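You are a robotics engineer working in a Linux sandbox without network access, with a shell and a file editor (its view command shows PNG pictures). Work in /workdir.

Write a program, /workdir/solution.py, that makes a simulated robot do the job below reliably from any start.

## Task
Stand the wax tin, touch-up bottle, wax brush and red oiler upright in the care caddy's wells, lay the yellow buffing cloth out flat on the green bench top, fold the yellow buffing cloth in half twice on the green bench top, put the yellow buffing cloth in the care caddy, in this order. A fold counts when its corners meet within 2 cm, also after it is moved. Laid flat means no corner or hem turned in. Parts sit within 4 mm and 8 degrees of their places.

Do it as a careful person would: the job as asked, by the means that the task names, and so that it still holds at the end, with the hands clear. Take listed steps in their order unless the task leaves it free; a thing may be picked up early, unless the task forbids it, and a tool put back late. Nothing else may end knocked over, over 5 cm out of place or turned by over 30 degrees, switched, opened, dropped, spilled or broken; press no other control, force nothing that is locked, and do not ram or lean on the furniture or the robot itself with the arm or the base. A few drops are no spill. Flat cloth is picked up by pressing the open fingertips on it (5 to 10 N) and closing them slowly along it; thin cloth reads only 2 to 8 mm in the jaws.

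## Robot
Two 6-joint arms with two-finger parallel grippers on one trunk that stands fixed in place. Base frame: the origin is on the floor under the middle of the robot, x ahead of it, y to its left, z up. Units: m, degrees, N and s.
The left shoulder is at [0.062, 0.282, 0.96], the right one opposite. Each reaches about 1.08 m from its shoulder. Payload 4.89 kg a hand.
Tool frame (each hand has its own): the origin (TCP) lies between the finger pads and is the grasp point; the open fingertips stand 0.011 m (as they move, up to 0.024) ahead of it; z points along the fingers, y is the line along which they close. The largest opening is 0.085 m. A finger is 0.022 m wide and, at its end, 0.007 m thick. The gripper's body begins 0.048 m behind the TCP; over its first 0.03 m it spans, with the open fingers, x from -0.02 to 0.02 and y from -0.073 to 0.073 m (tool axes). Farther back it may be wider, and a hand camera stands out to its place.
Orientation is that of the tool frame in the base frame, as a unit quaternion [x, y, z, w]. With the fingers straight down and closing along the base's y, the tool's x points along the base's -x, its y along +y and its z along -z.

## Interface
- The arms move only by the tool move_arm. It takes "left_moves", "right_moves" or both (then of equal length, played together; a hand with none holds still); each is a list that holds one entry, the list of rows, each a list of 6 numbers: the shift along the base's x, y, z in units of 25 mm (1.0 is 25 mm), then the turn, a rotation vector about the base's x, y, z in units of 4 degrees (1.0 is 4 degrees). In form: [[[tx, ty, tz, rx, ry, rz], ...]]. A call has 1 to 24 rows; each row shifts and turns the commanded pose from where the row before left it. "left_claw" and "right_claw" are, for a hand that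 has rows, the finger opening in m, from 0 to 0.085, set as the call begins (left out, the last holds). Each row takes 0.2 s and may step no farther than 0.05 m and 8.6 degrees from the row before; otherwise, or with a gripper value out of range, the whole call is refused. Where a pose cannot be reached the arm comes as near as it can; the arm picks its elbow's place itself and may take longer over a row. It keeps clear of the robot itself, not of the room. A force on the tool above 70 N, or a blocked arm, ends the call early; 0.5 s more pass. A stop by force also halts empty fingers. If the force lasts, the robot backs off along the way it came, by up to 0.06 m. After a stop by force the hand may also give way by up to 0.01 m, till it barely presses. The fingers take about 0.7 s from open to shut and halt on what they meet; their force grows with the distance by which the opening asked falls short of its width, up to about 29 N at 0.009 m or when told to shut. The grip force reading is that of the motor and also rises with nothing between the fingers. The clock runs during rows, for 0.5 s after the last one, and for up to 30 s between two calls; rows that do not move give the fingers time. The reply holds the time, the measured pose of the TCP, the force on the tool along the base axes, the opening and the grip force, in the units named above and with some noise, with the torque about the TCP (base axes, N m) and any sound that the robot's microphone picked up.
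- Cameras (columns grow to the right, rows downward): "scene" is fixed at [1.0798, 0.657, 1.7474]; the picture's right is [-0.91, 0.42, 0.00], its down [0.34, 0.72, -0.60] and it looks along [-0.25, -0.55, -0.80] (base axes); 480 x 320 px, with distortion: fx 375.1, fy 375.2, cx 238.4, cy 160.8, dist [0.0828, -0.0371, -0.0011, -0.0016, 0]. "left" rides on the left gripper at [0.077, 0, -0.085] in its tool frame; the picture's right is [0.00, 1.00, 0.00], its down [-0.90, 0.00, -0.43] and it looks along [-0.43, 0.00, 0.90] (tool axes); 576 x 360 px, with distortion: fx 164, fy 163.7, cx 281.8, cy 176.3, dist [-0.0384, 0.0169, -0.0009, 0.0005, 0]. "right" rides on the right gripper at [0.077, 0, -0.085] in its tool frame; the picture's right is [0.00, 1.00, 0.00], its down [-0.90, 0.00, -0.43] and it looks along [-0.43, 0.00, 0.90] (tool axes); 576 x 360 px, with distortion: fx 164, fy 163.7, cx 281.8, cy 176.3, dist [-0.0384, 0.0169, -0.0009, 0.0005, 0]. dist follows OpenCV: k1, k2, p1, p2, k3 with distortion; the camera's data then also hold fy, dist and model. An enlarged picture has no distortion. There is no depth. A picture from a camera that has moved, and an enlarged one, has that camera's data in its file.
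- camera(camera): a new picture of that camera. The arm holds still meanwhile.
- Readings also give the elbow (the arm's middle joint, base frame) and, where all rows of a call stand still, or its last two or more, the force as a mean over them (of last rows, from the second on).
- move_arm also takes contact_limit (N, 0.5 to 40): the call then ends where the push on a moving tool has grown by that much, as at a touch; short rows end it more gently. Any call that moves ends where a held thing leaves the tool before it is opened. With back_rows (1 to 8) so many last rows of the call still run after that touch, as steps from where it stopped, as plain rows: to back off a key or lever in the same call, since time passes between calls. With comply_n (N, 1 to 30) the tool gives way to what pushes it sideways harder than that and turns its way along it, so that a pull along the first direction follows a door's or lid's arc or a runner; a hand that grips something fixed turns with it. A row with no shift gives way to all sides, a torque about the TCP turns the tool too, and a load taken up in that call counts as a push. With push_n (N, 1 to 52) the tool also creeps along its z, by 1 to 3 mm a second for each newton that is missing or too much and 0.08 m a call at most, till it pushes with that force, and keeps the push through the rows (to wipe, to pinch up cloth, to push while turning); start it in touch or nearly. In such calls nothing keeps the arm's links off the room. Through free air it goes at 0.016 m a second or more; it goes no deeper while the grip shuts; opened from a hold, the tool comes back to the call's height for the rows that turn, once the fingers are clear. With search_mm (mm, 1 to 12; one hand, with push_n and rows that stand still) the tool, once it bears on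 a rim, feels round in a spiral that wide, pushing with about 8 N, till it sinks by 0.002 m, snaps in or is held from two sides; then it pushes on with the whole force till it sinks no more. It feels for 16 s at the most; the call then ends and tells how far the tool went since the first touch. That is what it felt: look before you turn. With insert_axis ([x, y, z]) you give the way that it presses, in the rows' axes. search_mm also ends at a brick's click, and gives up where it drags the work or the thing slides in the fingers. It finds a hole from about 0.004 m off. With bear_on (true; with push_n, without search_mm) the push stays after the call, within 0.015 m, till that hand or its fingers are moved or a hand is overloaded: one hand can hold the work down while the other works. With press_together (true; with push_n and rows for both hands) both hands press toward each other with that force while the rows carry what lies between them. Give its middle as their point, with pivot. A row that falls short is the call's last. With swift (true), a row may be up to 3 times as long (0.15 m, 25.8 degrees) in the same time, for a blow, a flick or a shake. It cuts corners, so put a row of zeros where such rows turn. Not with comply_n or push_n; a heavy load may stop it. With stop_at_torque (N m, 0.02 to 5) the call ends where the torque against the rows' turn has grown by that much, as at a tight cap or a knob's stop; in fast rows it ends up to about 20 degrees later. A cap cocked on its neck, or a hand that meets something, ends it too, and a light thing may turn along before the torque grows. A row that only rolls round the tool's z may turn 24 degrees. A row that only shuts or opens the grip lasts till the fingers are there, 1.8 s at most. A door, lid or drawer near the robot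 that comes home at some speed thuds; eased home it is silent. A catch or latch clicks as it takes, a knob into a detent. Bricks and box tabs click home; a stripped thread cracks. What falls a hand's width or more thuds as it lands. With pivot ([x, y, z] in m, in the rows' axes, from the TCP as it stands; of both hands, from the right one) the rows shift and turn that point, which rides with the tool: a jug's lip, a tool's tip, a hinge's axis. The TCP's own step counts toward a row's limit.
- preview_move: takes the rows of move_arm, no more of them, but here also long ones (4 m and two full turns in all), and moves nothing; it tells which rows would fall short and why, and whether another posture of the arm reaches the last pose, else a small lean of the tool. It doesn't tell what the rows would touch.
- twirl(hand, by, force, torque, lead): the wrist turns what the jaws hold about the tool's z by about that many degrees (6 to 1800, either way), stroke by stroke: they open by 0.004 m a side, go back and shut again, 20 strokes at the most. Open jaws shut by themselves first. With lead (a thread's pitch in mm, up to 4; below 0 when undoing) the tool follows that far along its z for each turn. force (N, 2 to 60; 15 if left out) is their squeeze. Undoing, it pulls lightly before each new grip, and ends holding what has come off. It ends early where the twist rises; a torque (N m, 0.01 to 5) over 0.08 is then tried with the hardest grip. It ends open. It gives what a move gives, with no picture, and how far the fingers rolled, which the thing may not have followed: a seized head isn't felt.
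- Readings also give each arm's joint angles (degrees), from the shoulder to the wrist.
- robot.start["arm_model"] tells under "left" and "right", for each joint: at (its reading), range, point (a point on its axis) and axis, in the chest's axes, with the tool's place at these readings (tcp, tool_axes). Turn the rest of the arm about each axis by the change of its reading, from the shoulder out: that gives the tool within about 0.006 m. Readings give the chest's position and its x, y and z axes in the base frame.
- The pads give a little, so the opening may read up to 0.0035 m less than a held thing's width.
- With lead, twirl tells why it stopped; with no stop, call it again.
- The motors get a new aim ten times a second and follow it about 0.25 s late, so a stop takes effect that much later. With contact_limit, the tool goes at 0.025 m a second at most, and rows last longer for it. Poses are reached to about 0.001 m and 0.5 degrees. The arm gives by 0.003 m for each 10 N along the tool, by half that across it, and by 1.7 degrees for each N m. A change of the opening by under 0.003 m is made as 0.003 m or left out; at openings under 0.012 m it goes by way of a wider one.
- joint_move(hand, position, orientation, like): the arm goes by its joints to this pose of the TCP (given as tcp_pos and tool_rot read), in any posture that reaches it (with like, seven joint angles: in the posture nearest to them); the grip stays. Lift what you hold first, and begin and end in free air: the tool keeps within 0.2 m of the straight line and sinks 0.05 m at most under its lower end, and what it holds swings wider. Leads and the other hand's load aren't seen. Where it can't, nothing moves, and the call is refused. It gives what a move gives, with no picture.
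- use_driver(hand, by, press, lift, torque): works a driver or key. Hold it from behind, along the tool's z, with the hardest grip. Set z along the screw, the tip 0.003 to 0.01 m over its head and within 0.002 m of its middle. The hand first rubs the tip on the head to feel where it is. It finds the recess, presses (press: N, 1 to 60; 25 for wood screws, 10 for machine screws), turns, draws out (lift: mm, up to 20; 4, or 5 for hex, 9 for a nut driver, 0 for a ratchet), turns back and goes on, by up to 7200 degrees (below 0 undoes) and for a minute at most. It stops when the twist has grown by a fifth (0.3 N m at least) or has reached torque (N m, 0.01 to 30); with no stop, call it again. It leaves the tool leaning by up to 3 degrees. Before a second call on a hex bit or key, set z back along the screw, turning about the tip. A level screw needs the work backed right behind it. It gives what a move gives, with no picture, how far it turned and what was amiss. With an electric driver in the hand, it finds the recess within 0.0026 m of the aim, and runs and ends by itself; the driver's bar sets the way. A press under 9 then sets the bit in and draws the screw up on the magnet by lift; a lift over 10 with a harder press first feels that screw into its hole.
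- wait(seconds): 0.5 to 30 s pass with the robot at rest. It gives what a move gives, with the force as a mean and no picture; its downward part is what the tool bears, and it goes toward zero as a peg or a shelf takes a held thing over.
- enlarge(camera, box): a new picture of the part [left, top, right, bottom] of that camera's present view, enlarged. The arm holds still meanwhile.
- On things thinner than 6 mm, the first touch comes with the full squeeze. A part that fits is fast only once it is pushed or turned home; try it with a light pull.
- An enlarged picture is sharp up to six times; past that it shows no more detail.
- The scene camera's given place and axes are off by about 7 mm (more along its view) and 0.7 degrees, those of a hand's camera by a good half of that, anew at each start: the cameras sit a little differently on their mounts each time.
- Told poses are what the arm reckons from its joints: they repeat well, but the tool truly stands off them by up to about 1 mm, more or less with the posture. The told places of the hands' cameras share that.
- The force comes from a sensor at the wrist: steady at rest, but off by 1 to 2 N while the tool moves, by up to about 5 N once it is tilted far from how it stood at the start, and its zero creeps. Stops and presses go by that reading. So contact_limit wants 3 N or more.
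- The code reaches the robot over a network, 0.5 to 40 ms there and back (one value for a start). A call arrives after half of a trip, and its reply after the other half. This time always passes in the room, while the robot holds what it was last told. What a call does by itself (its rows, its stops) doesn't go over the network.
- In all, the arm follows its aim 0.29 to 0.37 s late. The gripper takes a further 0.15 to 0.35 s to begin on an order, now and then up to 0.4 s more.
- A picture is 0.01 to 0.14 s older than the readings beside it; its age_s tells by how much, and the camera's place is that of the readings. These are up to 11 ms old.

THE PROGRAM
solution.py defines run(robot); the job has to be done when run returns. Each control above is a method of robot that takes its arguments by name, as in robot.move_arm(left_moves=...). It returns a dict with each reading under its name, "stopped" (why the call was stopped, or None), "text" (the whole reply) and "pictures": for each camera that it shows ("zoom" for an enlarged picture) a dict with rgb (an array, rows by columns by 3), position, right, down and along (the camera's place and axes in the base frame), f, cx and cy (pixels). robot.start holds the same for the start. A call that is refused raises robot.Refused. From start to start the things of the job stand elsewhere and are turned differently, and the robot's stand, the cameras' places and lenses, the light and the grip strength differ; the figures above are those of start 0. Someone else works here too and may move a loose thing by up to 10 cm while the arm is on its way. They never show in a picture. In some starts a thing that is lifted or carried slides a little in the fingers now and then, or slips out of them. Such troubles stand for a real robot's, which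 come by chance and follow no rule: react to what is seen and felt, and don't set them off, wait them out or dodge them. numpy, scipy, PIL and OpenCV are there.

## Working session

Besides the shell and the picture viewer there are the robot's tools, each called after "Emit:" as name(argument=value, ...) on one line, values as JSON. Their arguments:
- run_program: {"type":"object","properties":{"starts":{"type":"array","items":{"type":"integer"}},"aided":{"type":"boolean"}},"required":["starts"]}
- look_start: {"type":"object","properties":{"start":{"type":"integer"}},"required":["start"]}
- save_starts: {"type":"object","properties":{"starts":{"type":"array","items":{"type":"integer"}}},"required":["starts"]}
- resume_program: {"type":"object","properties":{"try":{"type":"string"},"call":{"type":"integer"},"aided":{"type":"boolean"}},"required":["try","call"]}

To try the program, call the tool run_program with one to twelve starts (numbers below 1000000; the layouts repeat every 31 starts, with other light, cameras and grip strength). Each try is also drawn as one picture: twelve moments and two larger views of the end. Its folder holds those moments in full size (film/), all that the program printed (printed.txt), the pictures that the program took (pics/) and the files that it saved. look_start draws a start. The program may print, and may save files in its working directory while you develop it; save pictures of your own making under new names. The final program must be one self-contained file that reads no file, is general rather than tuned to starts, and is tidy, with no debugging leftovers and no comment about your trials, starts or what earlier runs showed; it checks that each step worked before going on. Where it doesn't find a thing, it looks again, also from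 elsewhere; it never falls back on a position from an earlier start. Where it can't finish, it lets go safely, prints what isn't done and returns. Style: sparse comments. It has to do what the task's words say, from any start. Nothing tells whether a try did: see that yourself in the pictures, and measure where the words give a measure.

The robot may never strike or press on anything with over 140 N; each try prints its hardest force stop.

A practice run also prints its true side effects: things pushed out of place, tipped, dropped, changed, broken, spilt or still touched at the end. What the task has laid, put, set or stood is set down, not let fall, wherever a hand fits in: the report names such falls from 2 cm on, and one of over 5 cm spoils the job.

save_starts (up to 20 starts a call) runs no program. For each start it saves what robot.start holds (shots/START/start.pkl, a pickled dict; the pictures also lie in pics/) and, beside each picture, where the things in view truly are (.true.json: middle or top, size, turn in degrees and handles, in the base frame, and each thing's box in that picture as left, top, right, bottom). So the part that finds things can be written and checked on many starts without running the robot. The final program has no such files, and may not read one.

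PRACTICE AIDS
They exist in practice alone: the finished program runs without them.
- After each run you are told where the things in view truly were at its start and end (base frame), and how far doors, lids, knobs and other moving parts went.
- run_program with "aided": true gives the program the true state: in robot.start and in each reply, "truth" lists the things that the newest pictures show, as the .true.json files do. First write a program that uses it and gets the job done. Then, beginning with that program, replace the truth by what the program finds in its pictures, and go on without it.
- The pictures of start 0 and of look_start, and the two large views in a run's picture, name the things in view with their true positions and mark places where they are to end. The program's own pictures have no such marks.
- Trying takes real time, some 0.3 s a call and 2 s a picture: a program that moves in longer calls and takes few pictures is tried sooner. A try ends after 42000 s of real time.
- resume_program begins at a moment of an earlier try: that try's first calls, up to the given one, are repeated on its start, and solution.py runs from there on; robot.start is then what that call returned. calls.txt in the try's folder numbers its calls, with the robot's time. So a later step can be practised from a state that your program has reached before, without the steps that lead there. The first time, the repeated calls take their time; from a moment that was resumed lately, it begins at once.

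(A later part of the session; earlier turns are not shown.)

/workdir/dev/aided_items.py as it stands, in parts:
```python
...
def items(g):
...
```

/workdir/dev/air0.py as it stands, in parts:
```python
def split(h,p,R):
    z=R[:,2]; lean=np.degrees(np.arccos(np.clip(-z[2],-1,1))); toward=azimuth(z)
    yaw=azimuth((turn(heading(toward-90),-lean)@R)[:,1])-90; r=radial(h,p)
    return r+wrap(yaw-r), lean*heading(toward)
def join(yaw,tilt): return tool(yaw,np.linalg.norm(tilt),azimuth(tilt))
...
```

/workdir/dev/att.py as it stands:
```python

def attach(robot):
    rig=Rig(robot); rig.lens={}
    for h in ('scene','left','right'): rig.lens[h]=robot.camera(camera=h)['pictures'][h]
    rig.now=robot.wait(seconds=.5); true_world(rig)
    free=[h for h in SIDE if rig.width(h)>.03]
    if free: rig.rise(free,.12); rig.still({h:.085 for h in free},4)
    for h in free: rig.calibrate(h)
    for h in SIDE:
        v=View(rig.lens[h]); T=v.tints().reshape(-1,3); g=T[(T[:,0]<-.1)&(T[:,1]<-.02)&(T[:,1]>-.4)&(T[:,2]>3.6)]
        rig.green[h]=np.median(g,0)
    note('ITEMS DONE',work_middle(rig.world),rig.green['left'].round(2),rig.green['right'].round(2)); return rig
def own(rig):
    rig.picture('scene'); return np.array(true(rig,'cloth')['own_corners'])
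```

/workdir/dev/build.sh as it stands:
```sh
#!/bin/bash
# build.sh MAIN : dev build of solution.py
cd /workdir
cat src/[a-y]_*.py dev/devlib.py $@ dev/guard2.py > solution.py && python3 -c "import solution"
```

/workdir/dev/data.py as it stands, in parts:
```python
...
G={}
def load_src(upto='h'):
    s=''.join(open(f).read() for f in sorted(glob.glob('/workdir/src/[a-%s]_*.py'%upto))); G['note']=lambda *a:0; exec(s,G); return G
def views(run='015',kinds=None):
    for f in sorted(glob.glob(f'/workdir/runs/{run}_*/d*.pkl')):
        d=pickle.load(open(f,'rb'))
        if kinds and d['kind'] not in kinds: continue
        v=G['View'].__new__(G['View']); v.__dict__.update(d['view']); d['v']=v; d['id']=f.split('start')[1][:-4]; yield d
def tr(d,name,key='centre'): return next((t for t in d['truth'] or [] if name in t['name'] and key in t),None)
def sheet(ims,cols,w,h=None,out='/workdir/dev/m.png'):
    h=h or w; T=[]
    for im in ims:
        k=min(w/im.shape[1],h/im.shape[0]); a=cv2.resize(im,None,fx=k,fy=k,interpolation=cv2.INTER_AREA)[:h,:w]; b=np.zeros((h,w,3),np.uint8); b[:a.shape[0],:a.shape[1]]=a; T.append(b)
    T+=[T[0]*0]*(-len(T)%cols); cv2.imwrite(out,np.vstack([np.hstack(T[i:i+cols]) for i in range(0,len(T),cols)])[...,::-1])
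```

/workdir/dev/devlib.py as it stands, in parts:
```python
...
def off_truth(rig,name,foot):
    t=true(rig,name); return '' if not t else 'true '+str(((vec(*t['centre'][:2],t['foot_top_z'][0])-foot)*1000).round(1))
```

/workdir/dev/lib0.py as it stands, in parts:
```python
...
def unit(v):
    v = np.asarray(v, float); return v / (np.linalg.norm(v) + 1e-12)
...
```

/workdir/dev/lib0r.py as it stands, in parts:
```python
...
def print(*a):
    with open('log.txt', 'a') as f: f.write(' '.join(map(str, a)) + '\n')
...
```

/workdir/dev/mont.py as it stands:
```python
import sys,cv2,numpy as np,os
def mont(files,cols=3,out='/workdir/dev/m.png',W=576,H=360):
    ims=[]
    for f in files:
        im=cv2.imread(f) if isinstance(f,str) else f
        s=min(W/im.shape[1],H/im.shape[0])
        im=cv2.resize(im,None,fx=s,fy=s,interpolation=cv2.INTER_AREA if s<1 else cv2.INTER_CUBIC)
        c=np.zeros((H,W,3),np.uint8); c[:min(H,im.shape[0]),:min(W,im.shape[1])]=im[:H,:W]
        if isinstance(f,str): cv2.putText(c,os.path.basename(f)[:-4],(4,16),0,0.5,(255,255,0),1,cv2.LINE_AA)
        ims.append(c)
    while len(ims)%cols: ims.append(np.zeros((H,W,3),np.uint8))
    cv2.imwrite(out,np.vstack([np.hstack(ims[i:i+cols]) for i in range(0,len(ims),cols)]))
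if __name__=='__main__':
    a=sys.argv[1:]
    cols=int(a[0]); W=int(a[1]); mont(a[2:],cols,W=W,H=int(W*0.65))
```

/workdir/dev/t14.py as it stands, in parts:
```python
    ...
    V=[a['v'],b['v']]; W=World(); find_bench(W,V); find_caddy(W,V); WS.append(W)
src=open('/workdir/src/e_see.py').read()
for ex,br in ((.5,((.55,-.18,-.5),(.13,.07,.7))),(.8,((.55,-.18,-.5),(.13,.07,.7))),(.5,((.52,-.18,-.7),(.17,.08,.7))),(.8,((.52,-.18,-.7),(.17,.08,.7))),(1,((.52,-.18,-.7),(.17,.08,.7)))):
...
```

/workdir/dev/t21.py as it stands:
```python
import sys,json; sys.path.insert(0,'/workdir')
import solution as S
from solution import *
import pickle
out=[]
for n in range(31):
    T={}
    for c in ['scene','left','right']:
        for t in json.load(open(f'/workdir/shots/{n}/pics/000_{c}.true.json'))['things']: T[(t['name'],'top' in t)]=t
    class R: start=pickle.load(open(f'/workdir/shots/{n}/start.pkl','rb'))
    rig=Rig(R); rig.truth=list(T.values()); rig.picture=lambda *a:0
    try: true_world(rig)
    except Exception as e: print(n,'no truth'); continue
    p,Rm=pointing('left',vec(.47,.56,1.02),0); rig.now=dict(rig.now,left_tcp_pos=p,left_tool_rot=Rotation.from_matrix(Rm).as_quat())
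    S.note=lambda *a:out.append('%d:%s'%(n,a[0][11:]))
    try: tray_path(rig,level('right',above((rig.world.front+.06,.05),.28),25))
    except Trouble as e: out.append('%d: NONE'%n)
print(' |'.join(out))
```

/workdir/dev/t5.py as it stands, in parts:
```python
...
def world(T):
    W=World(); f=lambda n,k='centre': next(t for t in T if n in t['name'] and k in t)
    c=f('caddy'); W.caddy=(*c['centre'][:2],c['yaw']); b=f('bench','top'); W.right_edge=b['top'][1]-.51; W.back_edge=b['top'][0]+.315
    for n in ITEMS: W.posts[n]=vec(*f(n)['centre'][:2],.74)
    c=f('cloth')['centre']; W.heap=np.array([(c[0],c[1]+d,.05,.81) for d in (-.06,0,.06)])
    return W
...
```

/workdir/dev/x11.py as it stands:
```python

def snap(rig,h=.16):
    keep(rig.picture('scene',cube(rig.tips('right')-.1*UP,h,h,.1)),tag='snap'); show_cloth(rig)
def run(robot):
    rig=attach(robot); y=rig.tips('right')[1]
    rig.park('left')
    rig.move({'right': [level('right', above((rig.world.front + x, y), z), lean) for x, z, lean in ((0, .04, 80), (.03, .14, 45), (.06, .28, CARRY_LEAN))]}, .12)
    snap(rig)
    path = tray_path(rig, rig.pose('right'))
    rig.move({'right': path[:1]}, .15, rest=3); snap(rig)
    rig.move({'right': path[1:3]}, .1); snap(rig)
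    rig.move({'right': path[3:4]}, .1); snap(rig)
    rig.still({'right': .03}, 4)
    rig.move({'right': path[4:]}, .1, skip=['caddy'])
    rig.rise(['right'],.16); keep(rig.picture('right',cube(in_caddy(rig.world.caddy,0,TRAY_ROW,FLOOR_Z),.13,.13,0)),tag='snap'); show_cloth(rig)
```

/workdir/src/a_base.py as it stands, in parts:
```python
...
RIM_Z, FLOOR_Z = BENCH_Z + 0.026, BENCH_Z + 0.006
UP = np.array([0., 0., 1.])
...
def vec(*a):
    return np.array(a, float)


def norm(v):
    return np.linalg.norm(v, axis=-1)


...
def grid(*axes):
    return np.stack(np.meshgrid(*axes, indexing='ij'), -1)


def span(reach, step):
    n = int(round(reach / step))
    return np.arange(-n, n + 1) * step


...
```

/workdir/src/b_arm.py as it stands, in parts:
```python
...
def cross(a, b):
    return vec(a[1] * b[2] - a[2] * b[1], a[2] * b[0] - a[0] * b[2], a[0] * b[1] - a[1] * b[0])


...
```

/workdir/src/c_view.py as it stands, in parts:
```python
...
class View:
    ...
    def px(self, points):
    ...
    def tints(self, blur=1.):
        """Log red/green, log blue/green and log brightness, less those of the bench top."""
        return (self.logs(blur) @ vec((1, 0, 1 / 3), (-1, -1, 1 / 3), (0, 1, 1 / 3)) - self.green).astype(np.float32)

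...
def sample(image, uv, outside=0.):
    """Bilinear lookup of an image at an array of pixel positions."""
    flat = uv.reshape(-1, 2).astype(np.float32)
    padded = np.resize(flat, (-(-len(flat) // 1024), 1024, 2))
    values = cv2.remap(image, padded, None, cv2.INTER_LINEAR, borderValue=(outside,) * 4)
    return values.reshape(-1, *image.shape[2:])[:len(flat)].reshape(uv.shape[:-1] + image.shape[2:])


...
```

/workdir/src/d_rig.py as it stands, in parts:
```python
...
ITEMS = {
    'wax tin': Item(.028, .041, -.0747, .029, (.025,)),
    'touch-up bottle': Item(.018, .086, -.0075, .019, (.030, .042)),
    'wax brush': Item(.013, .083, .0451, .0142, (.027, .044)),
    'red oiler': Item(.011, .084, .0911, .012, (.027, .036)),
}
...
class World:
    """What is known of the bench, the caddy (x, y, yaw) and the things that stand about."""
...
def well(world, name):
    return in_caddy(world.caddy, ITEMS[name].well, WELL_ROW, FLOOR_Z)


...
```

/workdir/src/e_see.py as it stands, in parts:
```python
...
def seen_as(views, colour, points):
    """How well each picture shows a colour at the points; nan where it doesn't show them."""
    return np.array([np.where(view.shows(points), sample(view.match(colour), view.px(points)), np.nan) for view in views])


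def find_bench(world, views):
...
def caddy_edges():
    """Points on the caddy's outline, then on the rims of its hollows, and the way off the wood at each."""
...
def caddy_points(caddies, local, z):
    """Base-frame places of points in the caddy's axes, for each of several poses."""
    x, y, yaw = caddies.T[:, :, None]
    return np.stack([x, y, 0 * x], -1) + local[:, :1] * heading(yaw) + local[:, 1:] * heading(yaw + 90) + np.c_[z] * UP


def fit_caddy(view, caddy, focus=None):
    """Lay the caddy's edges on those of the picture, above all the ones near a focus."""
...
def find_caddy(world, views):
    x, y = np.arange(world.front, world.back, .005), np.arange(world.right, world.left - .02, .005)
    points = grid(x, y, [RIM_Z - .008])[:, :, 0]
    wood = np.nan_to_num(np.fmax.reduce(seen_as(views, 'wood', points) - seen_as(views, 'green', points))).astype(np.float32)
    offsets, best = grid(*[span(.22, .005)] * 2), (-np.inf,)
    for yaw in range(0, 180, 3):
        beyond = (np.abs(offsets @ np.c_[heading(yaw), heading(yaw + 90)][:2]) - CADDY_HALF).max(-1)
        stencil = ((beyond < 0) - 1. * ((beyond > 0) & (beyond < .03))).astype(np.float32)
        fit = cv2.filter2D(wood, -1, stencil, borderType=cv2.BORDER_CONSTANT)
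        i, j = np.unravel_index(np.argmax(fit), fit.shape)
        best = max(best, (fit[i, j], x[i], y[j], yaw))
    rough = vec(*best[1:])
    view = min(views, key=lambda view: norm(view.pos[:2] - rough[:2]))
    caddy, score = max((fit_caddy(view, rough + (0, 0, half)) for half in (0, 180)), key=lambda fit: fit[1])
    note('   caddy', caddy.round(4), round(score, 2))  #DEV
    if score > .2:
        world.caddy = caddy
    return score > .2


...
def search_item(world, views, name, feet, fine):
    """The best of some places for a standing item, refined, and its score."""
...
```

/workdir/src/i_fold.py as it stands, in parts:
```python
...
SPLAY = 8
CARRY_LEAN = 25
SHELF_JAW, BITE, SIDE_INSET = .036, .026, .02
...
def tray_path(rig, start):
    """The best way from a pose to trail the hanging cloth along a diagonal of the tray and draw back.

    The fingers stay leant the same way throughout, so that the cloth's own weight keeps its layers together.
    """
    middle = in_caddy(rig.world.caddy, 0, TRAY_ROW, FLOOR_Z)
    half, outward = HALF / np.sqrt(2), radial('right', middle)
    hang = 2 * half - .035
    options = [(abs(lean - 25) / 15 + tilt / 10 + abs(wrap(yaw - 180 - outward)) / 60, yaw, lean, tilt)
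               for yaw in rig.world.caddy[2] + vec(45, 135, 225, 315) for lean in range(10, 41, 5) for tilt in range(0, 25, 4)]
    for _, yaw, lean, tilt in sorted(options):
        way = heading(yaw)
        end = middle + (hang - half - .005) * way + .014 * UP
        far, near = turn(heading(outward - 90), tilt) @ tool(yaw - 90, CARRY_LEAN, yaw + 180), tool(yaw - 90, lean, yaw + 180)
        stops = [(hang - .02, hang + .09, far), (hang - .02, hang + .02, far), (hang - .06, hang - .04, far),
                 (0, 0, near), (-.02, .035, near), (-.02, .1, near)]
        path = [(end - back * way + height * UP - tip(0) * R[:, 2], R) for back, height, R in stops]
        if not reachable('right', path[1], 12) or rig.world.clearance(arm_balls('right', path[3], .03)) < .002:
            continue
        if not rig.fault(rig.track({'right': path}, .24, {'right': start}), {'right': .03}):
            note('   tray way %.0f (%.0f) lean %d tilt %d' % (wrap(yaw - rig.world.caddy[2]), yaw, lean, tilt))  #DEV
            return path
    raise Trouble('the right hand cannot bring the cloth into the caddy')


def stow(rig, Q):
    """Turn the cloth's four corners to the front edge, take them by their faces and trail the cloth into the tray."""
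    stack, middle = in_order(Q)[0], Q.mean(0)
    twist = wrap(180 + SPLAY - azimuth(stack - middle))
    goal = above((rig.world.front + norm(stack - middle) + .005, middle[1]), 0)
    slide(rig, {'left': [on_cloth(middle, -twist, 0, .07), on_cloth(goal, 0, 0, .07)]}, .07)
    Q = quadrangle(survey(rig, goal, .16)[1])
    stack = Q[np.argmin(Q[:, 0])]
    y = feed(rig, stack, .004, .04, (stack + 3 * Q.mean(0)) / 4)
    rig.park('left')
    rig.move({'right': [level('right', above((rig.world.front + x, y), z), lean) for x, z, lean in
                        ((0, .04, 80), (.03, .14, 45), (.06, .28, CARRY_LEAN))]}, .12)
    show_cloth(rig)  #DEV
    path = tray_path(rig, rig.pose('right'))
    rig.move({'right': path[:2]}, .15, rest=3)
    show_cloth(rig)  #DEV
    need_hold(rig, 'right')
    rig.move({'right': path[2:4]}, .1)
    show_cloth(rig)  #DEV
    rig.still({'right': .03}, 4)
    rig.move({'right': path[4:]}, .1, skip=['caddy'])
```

Emit:
resume_program(try="027_start83", call=345, aided=true)

```text
start 83: the program ran to its end; ended at 561 s after 27 calls; force stops 0; side effects: none; picture: runs/028_start83/film.png
truly, at the start (base frame, m): care caddy middle [0.866, -0.306, 0.753], turned 89.0 degrees; small wax tin middle [0.613, 0.134, 0.76], turned 114.0 degrees; touch-up bottle middle [0.707, -0.128, 0.783], turned 67.0 degrees; wax brush middle [0.638, 0.309, 0.782], turned -77.0 degrees; red oiler middle [0.739, 0.296, 0.782], turned -102.0 degrees; yellow buffing cloth middle [0.89, 0.15, 0.763], its own corners [[0.846, 0.152, 0.741], [0.903, 0.053, 0.743], [0.853, 0.161, 0.768], [0.926, 0.287, 0.741]], 18% lying open; green bench top top [0.92, -0.125, 0.74], turned -90.0 degrees; care caddy top [0.904, -0.306, 0.746],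 turned 89.0 degrees
truly, at the end (base frame, m): care caddy middle [0.865, -0.305, 0.753], turned 90.0 degrees; small wax tin middle [0.754, -0.379, 0.766], turned 103.0 degrees; touch-up bottle middle [0.754, -0.313, 0.789], turned 122.0 degrees; wax brush middle [0.755, -0.26, 0.788], turned -37.0 degrees; red oiler middle [0.756, -0.213, 0.788], turned 146.0 degrees; yellow buffing cloth middle [0.898, -0.297, 0.749], its own corners [[0.822, -0.229, 0.754], [0.813, -0.218, 0.747], [0.814, -0.219, 0.749], [0.823, -0.224, 0.75]], 27% lying open; green bench top top [0.92, -0.125, 0.74], turned -90.0 degrees; care caddy top [0.903, -0.306, 0.746], turned 90.0 degrees; model drawer middle [0.704, 0.545, 0.765], turned -93.0 degrees
```

```bash
cd /workdir/runs/028_start83 && cut -c1-150 log.txt && python3 ../../dev/mont.py 5 320 v0*_snap.jpg
```

```text
mount left [ 1.9  1.2 -4.5  0.   0.   9.6] 0.16
ITEMS DONE [0.795 0.11  0.74 ] [-0.2  -0.18  4.52] [-0.23 -0.13  4.52]
   cloth [[645, 39, 304], [641, 40, 306], [641, 40, 309], [644, 43, 305]] 0.09 top 309 t=546/523
   tray way 45 (135) lean 25 tilt 0
   cloth [[966, -374, 336], [965, -368, 339], [965, -368, 341], [969, -368, 337]] 0.09 top 341 t=551/557
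   cloth [[939, -346, 208], [938, -341, 210], [938, -340, 213], [942, -341, 209]] 0.12 top 213 t=553/571
   cloth [[838, -245, 46], [837, -239, 48], [837, -239, 51], [841, -239, 46]] 0.26 top 51 t=556/592
   cloth [[822, -229, 14], [813, -218, 7], [814, -219, 9], [823, -224, 10]] 0.27 top 23 t=561/612
real 612
```

View /workdir/dev/m.png

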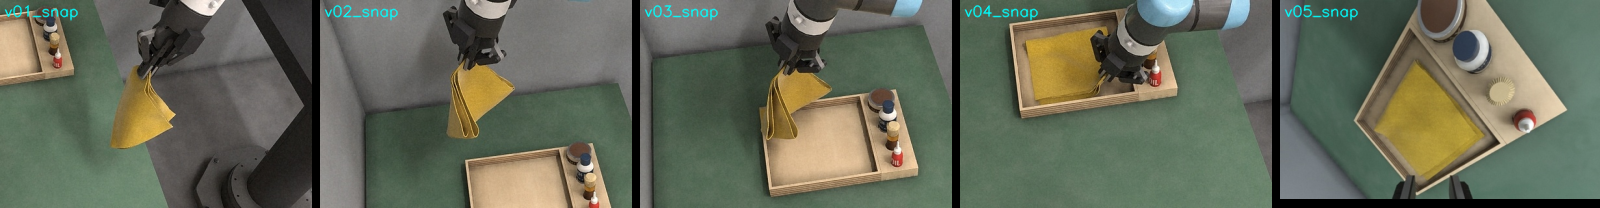

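```bash
cd /workdir
sed -i 's/^CARRY_LEAN = 25/CARRY_LEAN = 48/; s/options = \[(abs(lean - 25) \/ 15/options = [(abs(lean - 45) \/ 15/; s/for lean in range(10, 41, 5) for tilt/for lean in range(10, 46, 5) for tilt/' src/i_fold.py && python3 - <<'E'
s=open('/workdir/src/i_fold.py').read()
s=s.replace("(hang - .06, hang - .04, far),\n","(hang - .06, hang - .04, far), (.07, .06, far),\n").replace("path[3], .03","path[4], .03")
open('/workdir/src/i_fold.py','w').write(s)
s=open('/workdir/dev/x11.py').read()
s=s.replace("path[3:4]","path[3:5]").replace("path[4:]","path[5:]")
open('/workdir/dev/x11.py','w').write(s)
E
bash dev/build.sh dev/att.py dev/x11.py; cd /tmp/mock && python3 /workdir/dev/t21.py | sed 's/lean /L/g; s/tilt /T/g'
```

```text
0: 135 (213) L25 T0 |1: -135 (184) L25 T0 |2: -45 (139) L25 T0 |3: -45 (170) L25 T0 |4: 135 (219) L25 T0 |5: 45 (197) L25 T0 |6: 45 (197) L25 T0 |7: -45 (176) L25 T0 |8: -135 (195) L25 T0 |9: 135 (172) L25 T0 |10: -135 (189) L25 T0 |11: 135 (224) L25 T0 |12: 135 (225) L25 T0 |13: 45 (176) L25 T0 |14: -45 (196) L25 T0 |15: -135 (188) L25 T0 |16: 45 (158) L25 T0 |17: -45 (226) L25 T0 |18: 45 (178) L25 T0 |19: 45 (209) L25 T0 |20: 45 (188) L25 T0 |21: 45 (134) L25 T0 |22: 135 (144) L25 T0 |23: 135 (183) L25 T0 |24: -45 (150) L25 T0 |25: 45 (202) L25 T0 |26: -45 (170) L25 T0 |27: -45 (211) L25 T0 |28: -135 (184) L25 T0 |29: -45 (218) L25 T0 |30: -135 (196) L25 T0
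```

Emit:
resume_program(try="027_start83", call=345, aided=true)

```text
start 83: the program ran to its end; ended at 561 s after 27 calls; force stops 0; side effects: none; picture: runs/029_start83/film.png
truly, at the start (base frame, m): care caddy middle [0.866, -0.306, 0.753], turned 89.0 degrees; small wax tin middle [0.613, 0.134, 0.76], turned 114.0 degrees; touch-up bottle middle [0.707, -0.128, 0.783], turned 67.0 degrees; wax brush middle [0.638, 0.309, 0.782], turned -77.0 degrees; red oiler middle [0.739, 0.296, 0.782], turned -102.0 degrees; yellow buffing cloth middle [0.89, 0.15, 0.763], its own corners [[0.846, 0.152, 0.741], [0.903, 0.053, 0.743], [0.853, 0.161, 0.768], [0.926, 0.287, 0.741]], 18% lying open; green bench top top [0.92, -0.125, 0.74], turned -90.0 degrees; care caddy top [0.904, -0.306, 0.746], turned 89.0 degrees
truly, at the end (base frame, m): care caddy middle [0.865, -0.305, 0.753], turned 90.0 degrees; small wax tin middle [0.754, -0.379, 0.766], turned 103.0 degrees; touch-up bottle middle [0.754, -0.313, 0.789], turned 122.0 degrees; wax brush middle [0.755, -0.26, 0.788], turned -37.0 degrees; red oiler middle [0.756, -0.213, 0.788], turned 146.0 degrees; yellow buffing cloth middle [0.902, -0.299, 0.749], its own corners [[0.823, -0.23, 0.752], [0.816, -0.221, 0.747], [0.817, -0.222, 0.749], [0.825, -0.226, 0.75]], 26% lying open; green bench top top [0.92, -0.125, 0.74], turned -90.0 degrees; care caddy top [0.903, -0.306, 0.746], turned 90.0 degrees; model drawer middle [0.704, 0.545, 0.765], turned -93.0 degrees
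```

```bash
cd /workdir/runs/029_start83 && cut -c1-150 log.txt && python3 ../../dev/mont.py 5 320 v0*_snap.jpg
```

```text
mount left [ 1.6  1.2 -4.2  0.   0.   8.5] 0.16
ITEMS DONE [0.795 0.11  0.74 ] [-0.2  -0.18  4.53] [-0.23 -0.14  4.39]
   cloth [[637, 39, 299], [632, 40, 299], [631, 40, 301], [636, 43, 298]] 0.1 top 301 t=546/110
   tray way 45 (135) lean 35 tilt 0
   cloth [[959, -368, 332], [958, -363, 331], [958, -362, 334], [963, -363, 331]] 0.1 top 334 t=551/146
   cloth [[932, -339, 202], [931, -334, 202], [930, -333, 204], [935, -334, 202]] 0.12 top 204 t=553/162
   cloth [[835, -241, 44], [833, -236, 45], [833, -236, 47], [838, -237, 43]] 0.25 top 47 t=556/188
   cloth [[823, -230, 12], [816, -221, 7], [817, -222, 9], [825, -226, 10]] 0.26 top 25 t=561/202
real 202
```

View /workdir/dev/m.png

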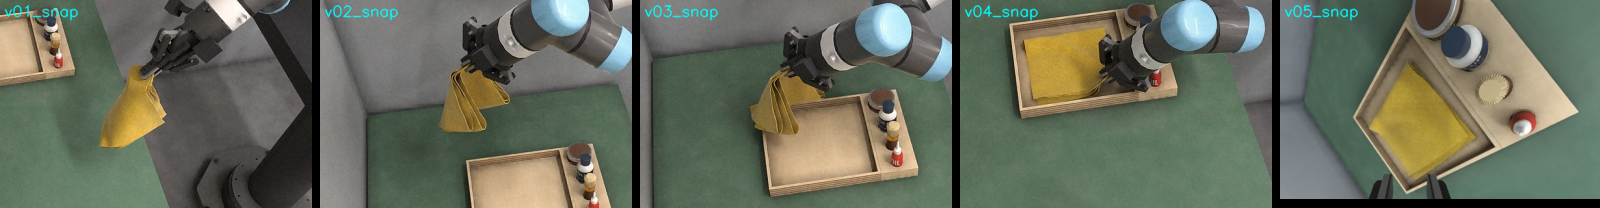

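```bash
cd /workdir
head -12 runs/016_start84/log.txt | cut -c1-160; ls runs/016_start84 | tr '\n' ' '; echo; cat dev/data.py; cat dev/t15.py | head -30; grep -hE "mount|down|searched" runs/016_start{62,64,67,78,83}/log.txt | cut -c1-70 | paste - - | head -40
```

```text
VARIANT 0
mount left [ 0.7  1.2  1.8  0.   0.  -0.6] 0.21
mount right [-3.  -2.6 -9.2  0.   0.   4.6] 0.15
   caddy [ 0.9175 -0.3312  9.84  ] 0.17
   caddy [ 0.9177 -0.3322  9.92  ] 0.18
   caddy [ 0.9169 -0.3312 10.    ] 0.18
CRASH Traceback (most recent call last):
  File "solution.py", line 1503, in run
    try: _run(robot)
         ~~~~^^^^^^^
  File "solution.py", line 1488, in run
    find_things(rig)
calls.txt d01.pkl d02.pkl d03.pkl d04.pkl d05.pkl d06.pkl d07.pkl d08.pkl d09.pkl d10.pkl d11.pkl d12.pkl film film.png log.txt pics printed.txt solution.py 
import pickle,glob,sys,numpy as np,cv2,os
G={}
def load_src(upto='h'):
    s=''.join(open(f).read() for f in sorted(glob.glob('/workdir/src/[a-%s]_*.py'%upto))); G['note']=lambda *a:0; exec(s,G); return G
def views(run='015',kinds=None):
    for f in sorted(glob.glob(f'/workdir/runs/{run}_*/d*.pkl')):
        d=pickle.load(open(f,'rb'))
        if kinds and d['kind'] not in kinds: continue
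        v=G['View'].__new__(G['View']); v.__dict__.update(d['view']); d['v']=v; d['id']=f.split('start')[1][:-4]; yield d
def tr(d,name,key='centre'): return next((t for t in d['truth'] or [] if name in t['name'] and key in t),None)
def sheet(ims,cols,w,h=None,out='/workdir/dev/m.png'):
    h=h or w; T=[]
    for im in ims:
        k=min(w/im.shape[1],h/im.shape[0]); a=cv2.resize(im,None,fx=k,fy=k,interpolation=cv2.INTER_AREA)[:h,:w]; b=np.zeros((h,w,3),np.uint8); b[:a.shape[0],:a.shape[1]]=a; T.append(b)
    T+=[T[0]*0]*(-len(T)%cols); cv2.imwrite(out,np.vstack([np.hstack(T[i:i+cols]) for i in range(0,len(T),cols)])[...,::-1])
from t12 import *
R=[]; rng=np.random.default_rng(0); names=list(ITEMS)
for d in allviews(['caddy']):
    c=tr(d,'caddy'); C=vec(*c['centre'][:2],c['yaw']); p,Rt,w=d['poses'][d['hand']]; n=min(names,key=lambda n:abs(2*ITEMS[n].radius-w))
    W=World(); W.caddy=C; f=well(W,n); a=[fit_caddy(d['v'],C+rng.uniform(-1,1,3)*(.007,.007,2),f) for _ in range(2)]; E=[]
    for x,s in a: W.caddy=x; E.append((well(W,n)-f)*1000)
    bad=fit_caddy(d['v'],C+(.04,.03,10),f)[1]
    R.append([*(E[0]@Rt)[:2],norm(E[0]-E[1]),wrap(a[0][0][2]-C[2]),a[0][1],bad])
    if norm(E[0])>2 or R[-1][2]>.6: print(d['id'],n,np.round(R[-1],2))
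R=np.array(R); np.set_printoptions(precision=2,suppress=True); print(len(R),R.mean(0),R.std(0),R.min(0),R.max(0),sep='\n')
mount left [ 2.   1.7  0.7  0.   0.  -7.2] 0.42	mount right [-2.5 -1.7  3.7  0.   0.   4.5] 0.25
   down wax tin [ 0.2 -0.3  0.4] yaw 1	   down touch-up bottle [0.2 0.2 0.2] yaw 56
   down wax brush [0.3 0.1 0.6] yaw -90	   down red oiler [0.4 0.5 0.4] yaw 63
mount left [ 0.9  4.3 -0.8  0.   0.  -1.7] 0.19	mount right [ 1.   0.5  1.   0.   0.  -1. ] 0.22
   down wax tin [-0.1  0.5  0.8] yaw 3	   down touch-up bottle [ 0.1 -0.2 20. ] yaw -8
   searched [2.6 1.7 0.1]	   down wax brush [ 0.5 -0.6 19.9] yaw 2
   searched [ 1.7 -1.2  0. ]	   down red oiler [ 0.9  0.7 -0.4] yaw -9
mount left [ 2.3 -1.1  3.7  0.   0.   1.8] 0.19	mount right [ 2.4  0.7 -0.8  0.   0.   4.4] 0.27
   down wax tin [-0.1 -0.1  0.6] yaw -7	   down touch-up bottle [-0.2 -0.8  0.1] yaw -6
   down wax brush [ 0.5 -0.2 -0.5] yaw -4	   down red oiler [ 0.1 -0.4 34.8] yaw -12
   searched [ 5.  -2.7 32.5]	   down red oiler [ 0.7 -0.3  2.7] yaw -12
mount left [ 1.8 -1.1 -1.6  0.   0.   6.8] 0.24	mount right [ 3.   3.6 -1.4  0.   0.  -8.3] 0.29
   down wax tin [ 0.1  0.4 20.1] yaw -25	   searched [-4.7  3.2 20.1]
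   down wax tin [ 0.3  0.1 19.5] yaw -25	   searched [-4.5  2.2 19.4]
   down wax tin [ 0.3 -0.  19.8] yaw -25	   searched [-4.5  2.  19.7]
   down wax tin [0.5 0.4 0.7] yaw -57	   down touch-up bottle [-0.3  0.1 19.3] yaw -53
   searched [ 0.8 -0.8  0.1]	   down wax brush [-0.2  0.   0. ] yaw -50
   down red oiler [ 0.5 -0.7  0.7] yaw -47	mount left [ 1.9  1.6 -4.2  0.   0.   9.8] 0.21
mount right [ 0.9 -3.1 -2.1  0.   0.   0.9] 0.14	   down wax tin [-0.1  0.5 -1. ] yaw -8
   down touch-up bottle [ 0.1  0.  -0.3] yaw 68	   down wax brush [ 0.7 -0.7 20.2] yaw 82
   searched [ 0.9  4.1 -0.1]	   down red oiler [-0.2 -0.3 19.9] yaw -74
   searched [ 0.  -2.5 -0.1]	
```

```bash
cd /workdir/dev && cat t12.py | head -12; cat > t22.py <<'E'
from data import *
globals().update(load_src())
D=[d for d in views('016',['survey']) if d['id'].startswith('84/')][:4]
ims=[]
local,outw=caddy_edges()
for d in D:
    v=d['v']; im=v.rgb.copy(); c=tr(d,'caddy')
    if c: print(c['centre'],c['yaw'],v.green.round(2),v.pos.round(2))
    for u in v.px(caddy_points(vec(.9175,-.3312,9.84)[None],local,RIM_Z)[0]): cv2.circle(im,tuple(np.clip(u,-99,9999).round().astype(int)),1,(255,0,255),-1)
    ims.append(im)
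sheet([ims[0],D[0]['v'].rgb],2,760,520)
S=[]
for f in sorted(glob.glob('/workdir/runs/016_*/log.txt')):
    L=[l.split() for l in open(f) if l.startswith('   caddy')]; print(f[-10:-8],L[0][-1],min(float(l[-1]) for l in L),end=' | ')
E
python3 t22.py
```

```text
from data import *
g=load_src('e'); globals().update(g)
def green_of(v):
    v.green=0.; pts=grid(np.arange(.66,1.2,.01),np.arange(-.5,.38,.01),[.74]).reshape(-1,3); pts=pts[v.shows(pts)]
    s=sample(v.tints(),v.px(pts)); m=np.median(s,0); return np.median(s[norm((s-m)[:,:2])<.1],0)
GR={}
def allviews(kinds,run='015'):
    for d in views(run):
        if d['hand']=='scene' or d['kind']=='whole': continue
        k=d['id'][:2],d['hand']
        if d['kind']=='survey': GR[k]=green_of(d['v'])
        d['v'].green=GR[k]
[0.93, -0.376, 0.753] 9.0 [-0.2  -0.18  4.59] [ 0.66 -0.24  1.14]
[0.93, -0.376, 0.753] 9.0 [-0.27 -0.15  4.53] [0.67 0.28 1.13]
[0.93, -0.376, 0.753] 9.0 [-0.27 -0.15  4.45] [0.67 0.48 1.13]
[0.93, -0.376, 0.753] 9.0 [-0.2  -0.18  4.57] [0.66 0.02 1.14]
62 0.51 0.21 | 64 0.53 0.28 | 67 0.58 0.19 | 69 0.62 0.24 | 71 0.2 0.2 | 73 0.59 0.24 | 74 0.6 0.21 | 78 0.22 0.12 | 81 0.59 0.32 | 82 0.55 0.3 | 83 0.53 0.23 | 84 0.17 0.17 | 
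```

View /workdir/dev/m.png

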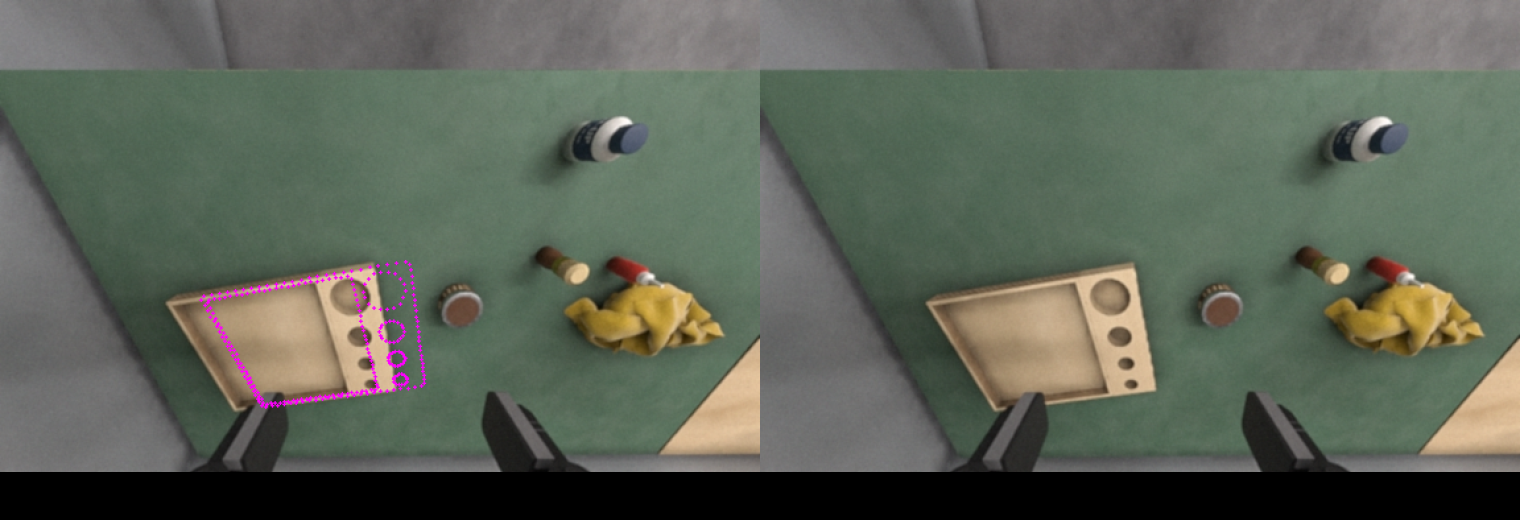

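```bash
cd /workdir/dev && cat > t23.py <<'E'
from data import *
globals().update(load_src())
import collections,sys
S=collections.defaultdict(list)
for d in views(sys.argv[1] if len(sys.argv)>1 else '016',['survey']): S[d['id'].split('/')[0]].append(d)
for k,D in S.items():
    D=D[:4]; V=[d['v'] for d in D]; W=World(); ok=find_bench(W,V); G['note']=lambda *a:print(k,*a[1:],end=' ')
    find_caddy(W,V); b=tr(D[0],'bench','top'); c=tr(D[0],'caddy')
    print(ok,'front %.3f left %.3f'%(W.front,W.left),'true',b and (round(b['top'][0]-.325,3),round(b['top'][1]+.52,3)),c and (c['centre'][:2],c['yaw']))
E
python3 t23.py
```

```text
62 [ 0.8817 -0.22   78.32  ] 0.51 True front 0.594 left 0.495 true (0.595, 0.495) ([0.886, -0.219], 78.0)
64 [  0.8955  -0.2888 184.6   ] 0.53 True front 0.642 left 0.445 true (0.645, 0.445) ([0.898, -0.289], -176.0)
67 [  0.8342  -0.2555 152.76  ] 0.58 True front 0.594 left 0.396 true (0.595, 0.395) ([0.836, -0.256], 153.0)
69 [  0.8975  -0.3667 221.24  ] 0.62 True front 0.594 left 0.396 true (0.595, 0.395) ([0.901, -0.366], -139.0)
71 [ 0.8997 -0.1736 37.    ] 0.2 True front 0.594 left 0.395 true (0.595, 0.395) ([0.933, -0.214], 37.0)
73 [ 0.8654 -0.2429 89.    ] 0.59 True front 0.595 left 0.446 true (0.595, 0.445) ([0.868, -0.242], 89.0)
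74 [ 0.8286 -0.2752 90.24  ] 0.6 True front 0.594 left 0.396 true (0.595, 0.395) ([0.832, -0.276], 90.0)
78 [  0.9127  -0.3792 112.16  ] 0.22 True front 0.595 left 0.394 true (0.595, 0.395) ([0.932, -0.419], 113.0)
81 [  0.9427  -0.3561 164.    ] 0.59 True front 0.594 left 0.397 true (0.595, 0.395) ([0.947, -0.358], 164.0)
82 [  0.9115  -0.2171 143.6   ] 0.55 True front 0.593 left 0.444 true (0.595, 0.445) ([0.916, -0.217], 143.0)
83 [ 0.8617 -0.306  89.32  ] 0.53 True front 0.593 left 0.394 true (0.595, 0.395) ([0.866, -0.306], 89.0)
84 [ 0.9175 -0.3312  9.84  ] 0.17 True front 0.591 left 0.394 true (0.595, 0.395) ([0.93, -0.376], 9.0)
```

```bash
cd /workdir/dev && cat > t24.py <<'E'
from data import *
globals().update(load_src())
ims=[]
for k in ('84','71','83'):
    D=[d for d in views('016',['survey']) if d['id'].startswith(k)][:4]; V=[d['v'] for d in D]; world=World(); find_bench(world,V)
    x, y = np.arange(world.front, world.back, .005), np.arange(world.right, world.left - .02, .005)
    points = grid(x, y, [RIM_Z - .008])[:, :, 0]
    w=np.nan_to_num(np.fmax.reduce(seen_as(V,'wood',points))); g=np.nan_to_num(np.fmin.reduce(seen_as(V,'green',points)))
    ims.append((np.dstack([w,g,0*w])*255).astype(np.uint8))
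    c=tr(D[0],'caddy'); P=caddy_points(vec(*c['centre'][:2],c['yaw'])[None],vec((0,0),(.05,-.05),(-.05,-.09),(.1,.14),(-.1,.14),(-.04,.14)),FLOOR_Z)[0]
    print(k,sample(V[0].tints(),V[0].px(P)).round(2).tolist())
sheet(ims,3,420,270)
E
python3 t24.py
```

```text
84 [[0.3400000035762787, -0.05000000074505806, 0.47999998927116394], [0.3400000035762787, -0.05999999865889549, 0.4699999988079071], [0.3400000035762787, -0.05999999865889549, 0.4300000071525574], [0.33000001311302185, -0.019999999552965164, 0.6399999856948853], [0.3199999928474426, -0.009999999776482582, 0.7200000286102295], [0.3199999928474426, -0.009999999776482582, 0.6899999976158142]]
71 [[0.3400000035762787, -0.029999999329447746, 0.7099999785423279], [0.3499999940395355, -0.029999999329447746, 0.6800000071525574], [0.3499999940395355, -0.05000000074505806, 0.5799999833106995], [0.3400000035762787, -0.029999999329447746, 0.6899999976158142], [0.3400000035762787, -0.019999999552965164, 0.7599999904632568], [0.3400000035762787, -0.019999999552965164, 0.7599999904632568]]
83 [[0.3400000035762787, -0.019999999552965164, 0.6399999856948853], [0.3499999940395355, -0.029999999329447746, 0.6499999761581421], [0.36000001430511475, -0.03999999910593033, 0.49000000953674316], [0.3400000035762787, -0.029999999329447746, 0.6700000166893005], [0.3400000035762787, -0.019999999552965164, 0.6399999856948853], [0.3499999940395355, -0.019999999552965164, 0.6600000262260437]]
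```

View /workdir/dev/m.png

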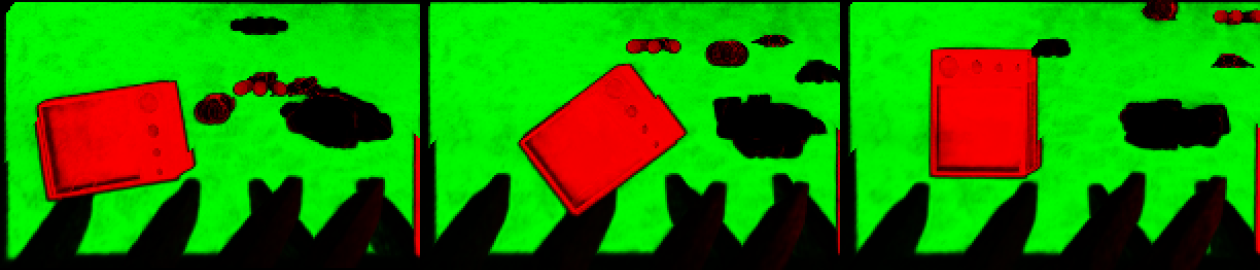

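```bash
cd /workdir && python3 - <<'E'
s=open('src/e_see.py').read()
s=s.replace("""    wood = np.nan_to_num(np.fmax.reduce(seen_as(views, 'wood', points) - seen_as(views, 'green', points))).astype(np.float32)
""","""    wood = np.nan_to_num(seen_as(views, 'wood', points) - seen_as(views, 'green', points))
    wood = np.average(wood, 0, [norm(points - view.pos) ** -6 for view in views]).astype(np.float32)
""")
s=s.replace("""    if score > .2:
        world.caddy = caddy
    return score > .2""","""    if score > .3:
        world.caddy = caddy
    return score > .3""")
open('src/e_see.py','w').write(s)
E
cd dev; python3 t23.py | cut -c1-42 | paste - - -; cat > t25.py <<'E'
from data import *
globals().update(load_src())
import collections
R=collections.defaultdict(list); names=list(ITEMS)
for d in views(sys.argv[1],['item','caddy']):
    if d['id'][:2] in ('71','78','84') and sys.argv[1]=='016': continue
    p,Rt,w=d['poses'][d['hand']]; fwd=unit(np.cross(Rt[:,1],UP)); ax=np.array([fwd,np.cross(UP,fwd)]); c=tr(d,'caddy'); W=World(); W.caddy=vec(*c['centre'][:2],c['yaw']) if c else vec(9,9,0)
    if d['kind']=='item':
        n=d['name']; t=tr(d,n)
        if not t or p[2]>.83: continue
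        T=vec(*t['centre'][:2],t['foot_top_z'][0])
        if T[2]>.743 or norm(T-d['guess'])>.008: continue
        f,s=search_item(W,[d['v']],n,d['guess']+grid(span(.016,.004),span(.016,.004),[0]).reshape(-1,3),3); R[n].append((d['id'][:2],*(ax@(f-T)*1000)))
    else:
        n=min(names,key=lambda n:abs(2*ITEMS[n].radius-w))
        if abs(2*ITEMS[n].radius-w)>.004 or p[2]>.85: continue
        T=well(W,n); W.caddy=fit_caddy(d['v'],d['guess'],T+.02*UP)[0]; R['well '+n].append((d['id'][:2],*(ax@(well(W,n)-T)*1000)))
for k,v in sorted(R.items()):
    a=np.array([x[1:] for x in v]); print('%-22s'%k,len(a),a.mean(0).round(1),a.std(0).round(1),' '.join('%s:%.1f'%x[:2] for x in v)[:110])
E
python3 t25.py 016
```

```text
62 [ 0.8817 -0.22   78.32  ] 0.51 True fro	64 [  0.8955  -0.2888 184.6   ] 0.53 True 	67 [  0.8342  -0.2555 152.76  ] 0.58 True 
69 [  0.8975  -0.3667 221.24  ] 0.62 True 	71 [ 0.9305 -0.2139 37.    ] 0.6 True fron	73 [ 0.8654 -0.2429 89.    ] 0.59 True fro
74 [ 0.8286 -0.275  90.24  ] 0.6 True fron	78 [  0.9296  -0.4204 112.48  ] 0.53 True 	81 [  0.9427  -0.3561 164.    ] 0.59 True 
82 [  0.9115  -0.2171 143.6   ] 0.55 True 	83 [ 0.8617 -0.3058 89.32  ] 0.53 True fro	84 [ 0.9262 -0.381   9.24  ] 0.47 True fro
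red oiler              10 [ 0.6 -0. ] [0.9 0.6] 62:0.1 64:0.5 67:0.8 67:1.1 69:-0.2 73:-0.7 74:0.3 81:2.2 82:0.4 83:1.9
touch-up bottle        10 [-0.3  0.4] [1.2 0.7] 62:-0.6 62:-0.5 64:2.7 67:0.2 69:-1.0 73:-1.1 74:0.0 81:-2.1 82:-0.3 83:-0.4
wax brush              9 [ 0.3 -0.1] [1.  0.4] 62:1.1 64:1.9 67:0.5 69:-1.5 73:-1.1 74:0.7 81:0.0 82:-0.1 83:0.9
wax tin                10 [-0.5 -0.1] [0.5 0.5] 62:-0.7 64:-0.6 67:-0.7 69:-1.1 73:-1.5 74:0.0 81:-0.5 82:-0.5 83:0.5 83:-0.0
well red oiler         16 [-2.2  0.1] [3.4 1.9] 62:-2.1 64:-0.0 64:-0.2 67:0.1 67:-1.7 67:-0.1 69:-0.8 73:-1.5 73:-1.9 74:-14.8 74:-1.9 81:-2.2 82:-0.7 82:-1.
well touch-up bottle   9 [-1.6  0.1] [1.  0.6] 62:-3.0 64:0.1 67:-2.2 69:-0.5 73:-1.9 74:-2.2 81:-1.9 82:-0.3 83:-2.7
well wax brush         3 [-0.8 -0.1] [0.8 0.5] 62:0.2 69:-0.9 81:-1.8
well wax tin           9 [-1.1 -0.4] [0.8 0.9] 62:-1.2 64:0.1 67:-2.3 69:-1.0 73:-1.1 74:-1.6 81:-2.1 82:-0.1 83:-0.7
```

```bash
cd /workdir && sed -i 's/    z = np.where(outer \& facing, BENCH_Z, RIM_Z)$/    z = np.where(outer \& facing, BENCH_Z, RIM_Z) - .002/' src/e_see.py && grep -n "outer & facing" src/e_see.py && cd dev && python3 t25.py 016 | grep well | cut -c1-150;  python3 t23.py | awk '{print $1,$3,$4,$(NF-2),$(NF-1)}' | paste - - -
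```

```text
95:    z = np.where(outer & facing, BENCH_Z, RIM_Z) - .002
well red oiler         16 [-0.5 -0.2] [1.2 0.9] 62:-1.5 64:0.9 64:0.4 67:0.5 67:-1.7 67:0.6 69:0.7 73:-1.7 73:-1.1 74:-0.7 74:-1.0 81:-0.6 82:-0.0 82:
well touch-up bottle   9 [-1.4 -0.1] [1.2 0.6] 62:-2.8 64:1.3 67:-1.9 69:-0.5 73:-1.9 74:-2.2 81:-1.9 82:-0.1 83:-2.4
well wax brush         3 [0.1 0.1] [1.  0.4] 62:1.4 69:0.1 81:-1.1
well wax tin           9 [-0.6 -0.4] [0.8 0.8] 62:-0.8 64:0.3 67:-2.1 69:-0.5 73:-0.5 74:0.1 81:-1.8 82:0.1 83:-0.3
62 0.8829 -0.22 ([0.886, -0.219],	64 0.8966 -0.289 ([0.898, -0.289],	67 0.8348 -0.2559 ([0.836, -0.256],
69 0.8984 -0.3673 ([0.901, -0.366],	71 0.9317 -0.2137 ([0.933, -0.214],	73 0.8662 -0.243 ([0.868, -0.242],
74 0.8292 -0.2754 ([0.832, -0.276],	78 0.9304 -0.4214 ([0.932, -0.419],	81 0.944 -0.357 ([0.947, -0.358],
82 0.9126 -0.2172 ([0.916, -0.217],	83 0.8626 -0.3062 ([0.866, -0.306],	84 0.9272 -0.3812 ([0.93, -0.376],
```

```bash
cd /workdir && for d in runs/01[2-6]_*; do awk -v n=${d#runs/} '/^ITEMS DONE/{done=1} /^ITEM /{it=$2" "$3} /^TROUBLE/{print n, (done?"cloth":it), "|", substr($0,9,70)}' $d/log.txt; done | grep -vE "cloth \| (the (corner|cloth|left|right|end|arms|fold|far)|there)" | head -40; grep -l "left the tool" runs/01[2-6]_*/log.txt | wc -l
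```

```text
012_start38 cloth | stopped in row 2 (right hand): the held thing left the tool; the comma
012_start42 cloth | stopped in row 2 (left hand): the held thing left the tool; the comman
012_start55 cloth | stopped in row 1 (left hand): the held thing left the tool; the comman
015_start41 wax tin | stopped in row 9 (right hand): the held thing left the tool; the comma
015_start41 wax tin | the wax tin does not go into its well
015_start44 cloth | stopped in row 2 (right hand): the held thing left the tool; the comma
015_start45 wax tin | stopped in row 9 (right hand): the held thing left the tool; the comma
015_start45 cloth | stopped in row 4 (left hand): the held thing left the tool; the comman
015_start48 cloth | stopped in row 13 (right hand): the held thing left the tool; the comm
016_start67 red oiler | the red oiler does not go into its well
016_start71 wax tin | the wax tin is not where it was
016_start78 wax tin | the wax tin does not go into its well
016_start78 wax tin | the caddy is not where it was
016_start78 wax tin | the wax tin does not go into its well
016_start78 wax tin | the wax tin is not where it was
016_start78 wax tin | the wax tin does not go into its well
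016_start78 wax tin | the caddy is not where it was
016_start83 wax tin | stopped in row 10 (right hand): the held thing left the tool; the comm
12
```

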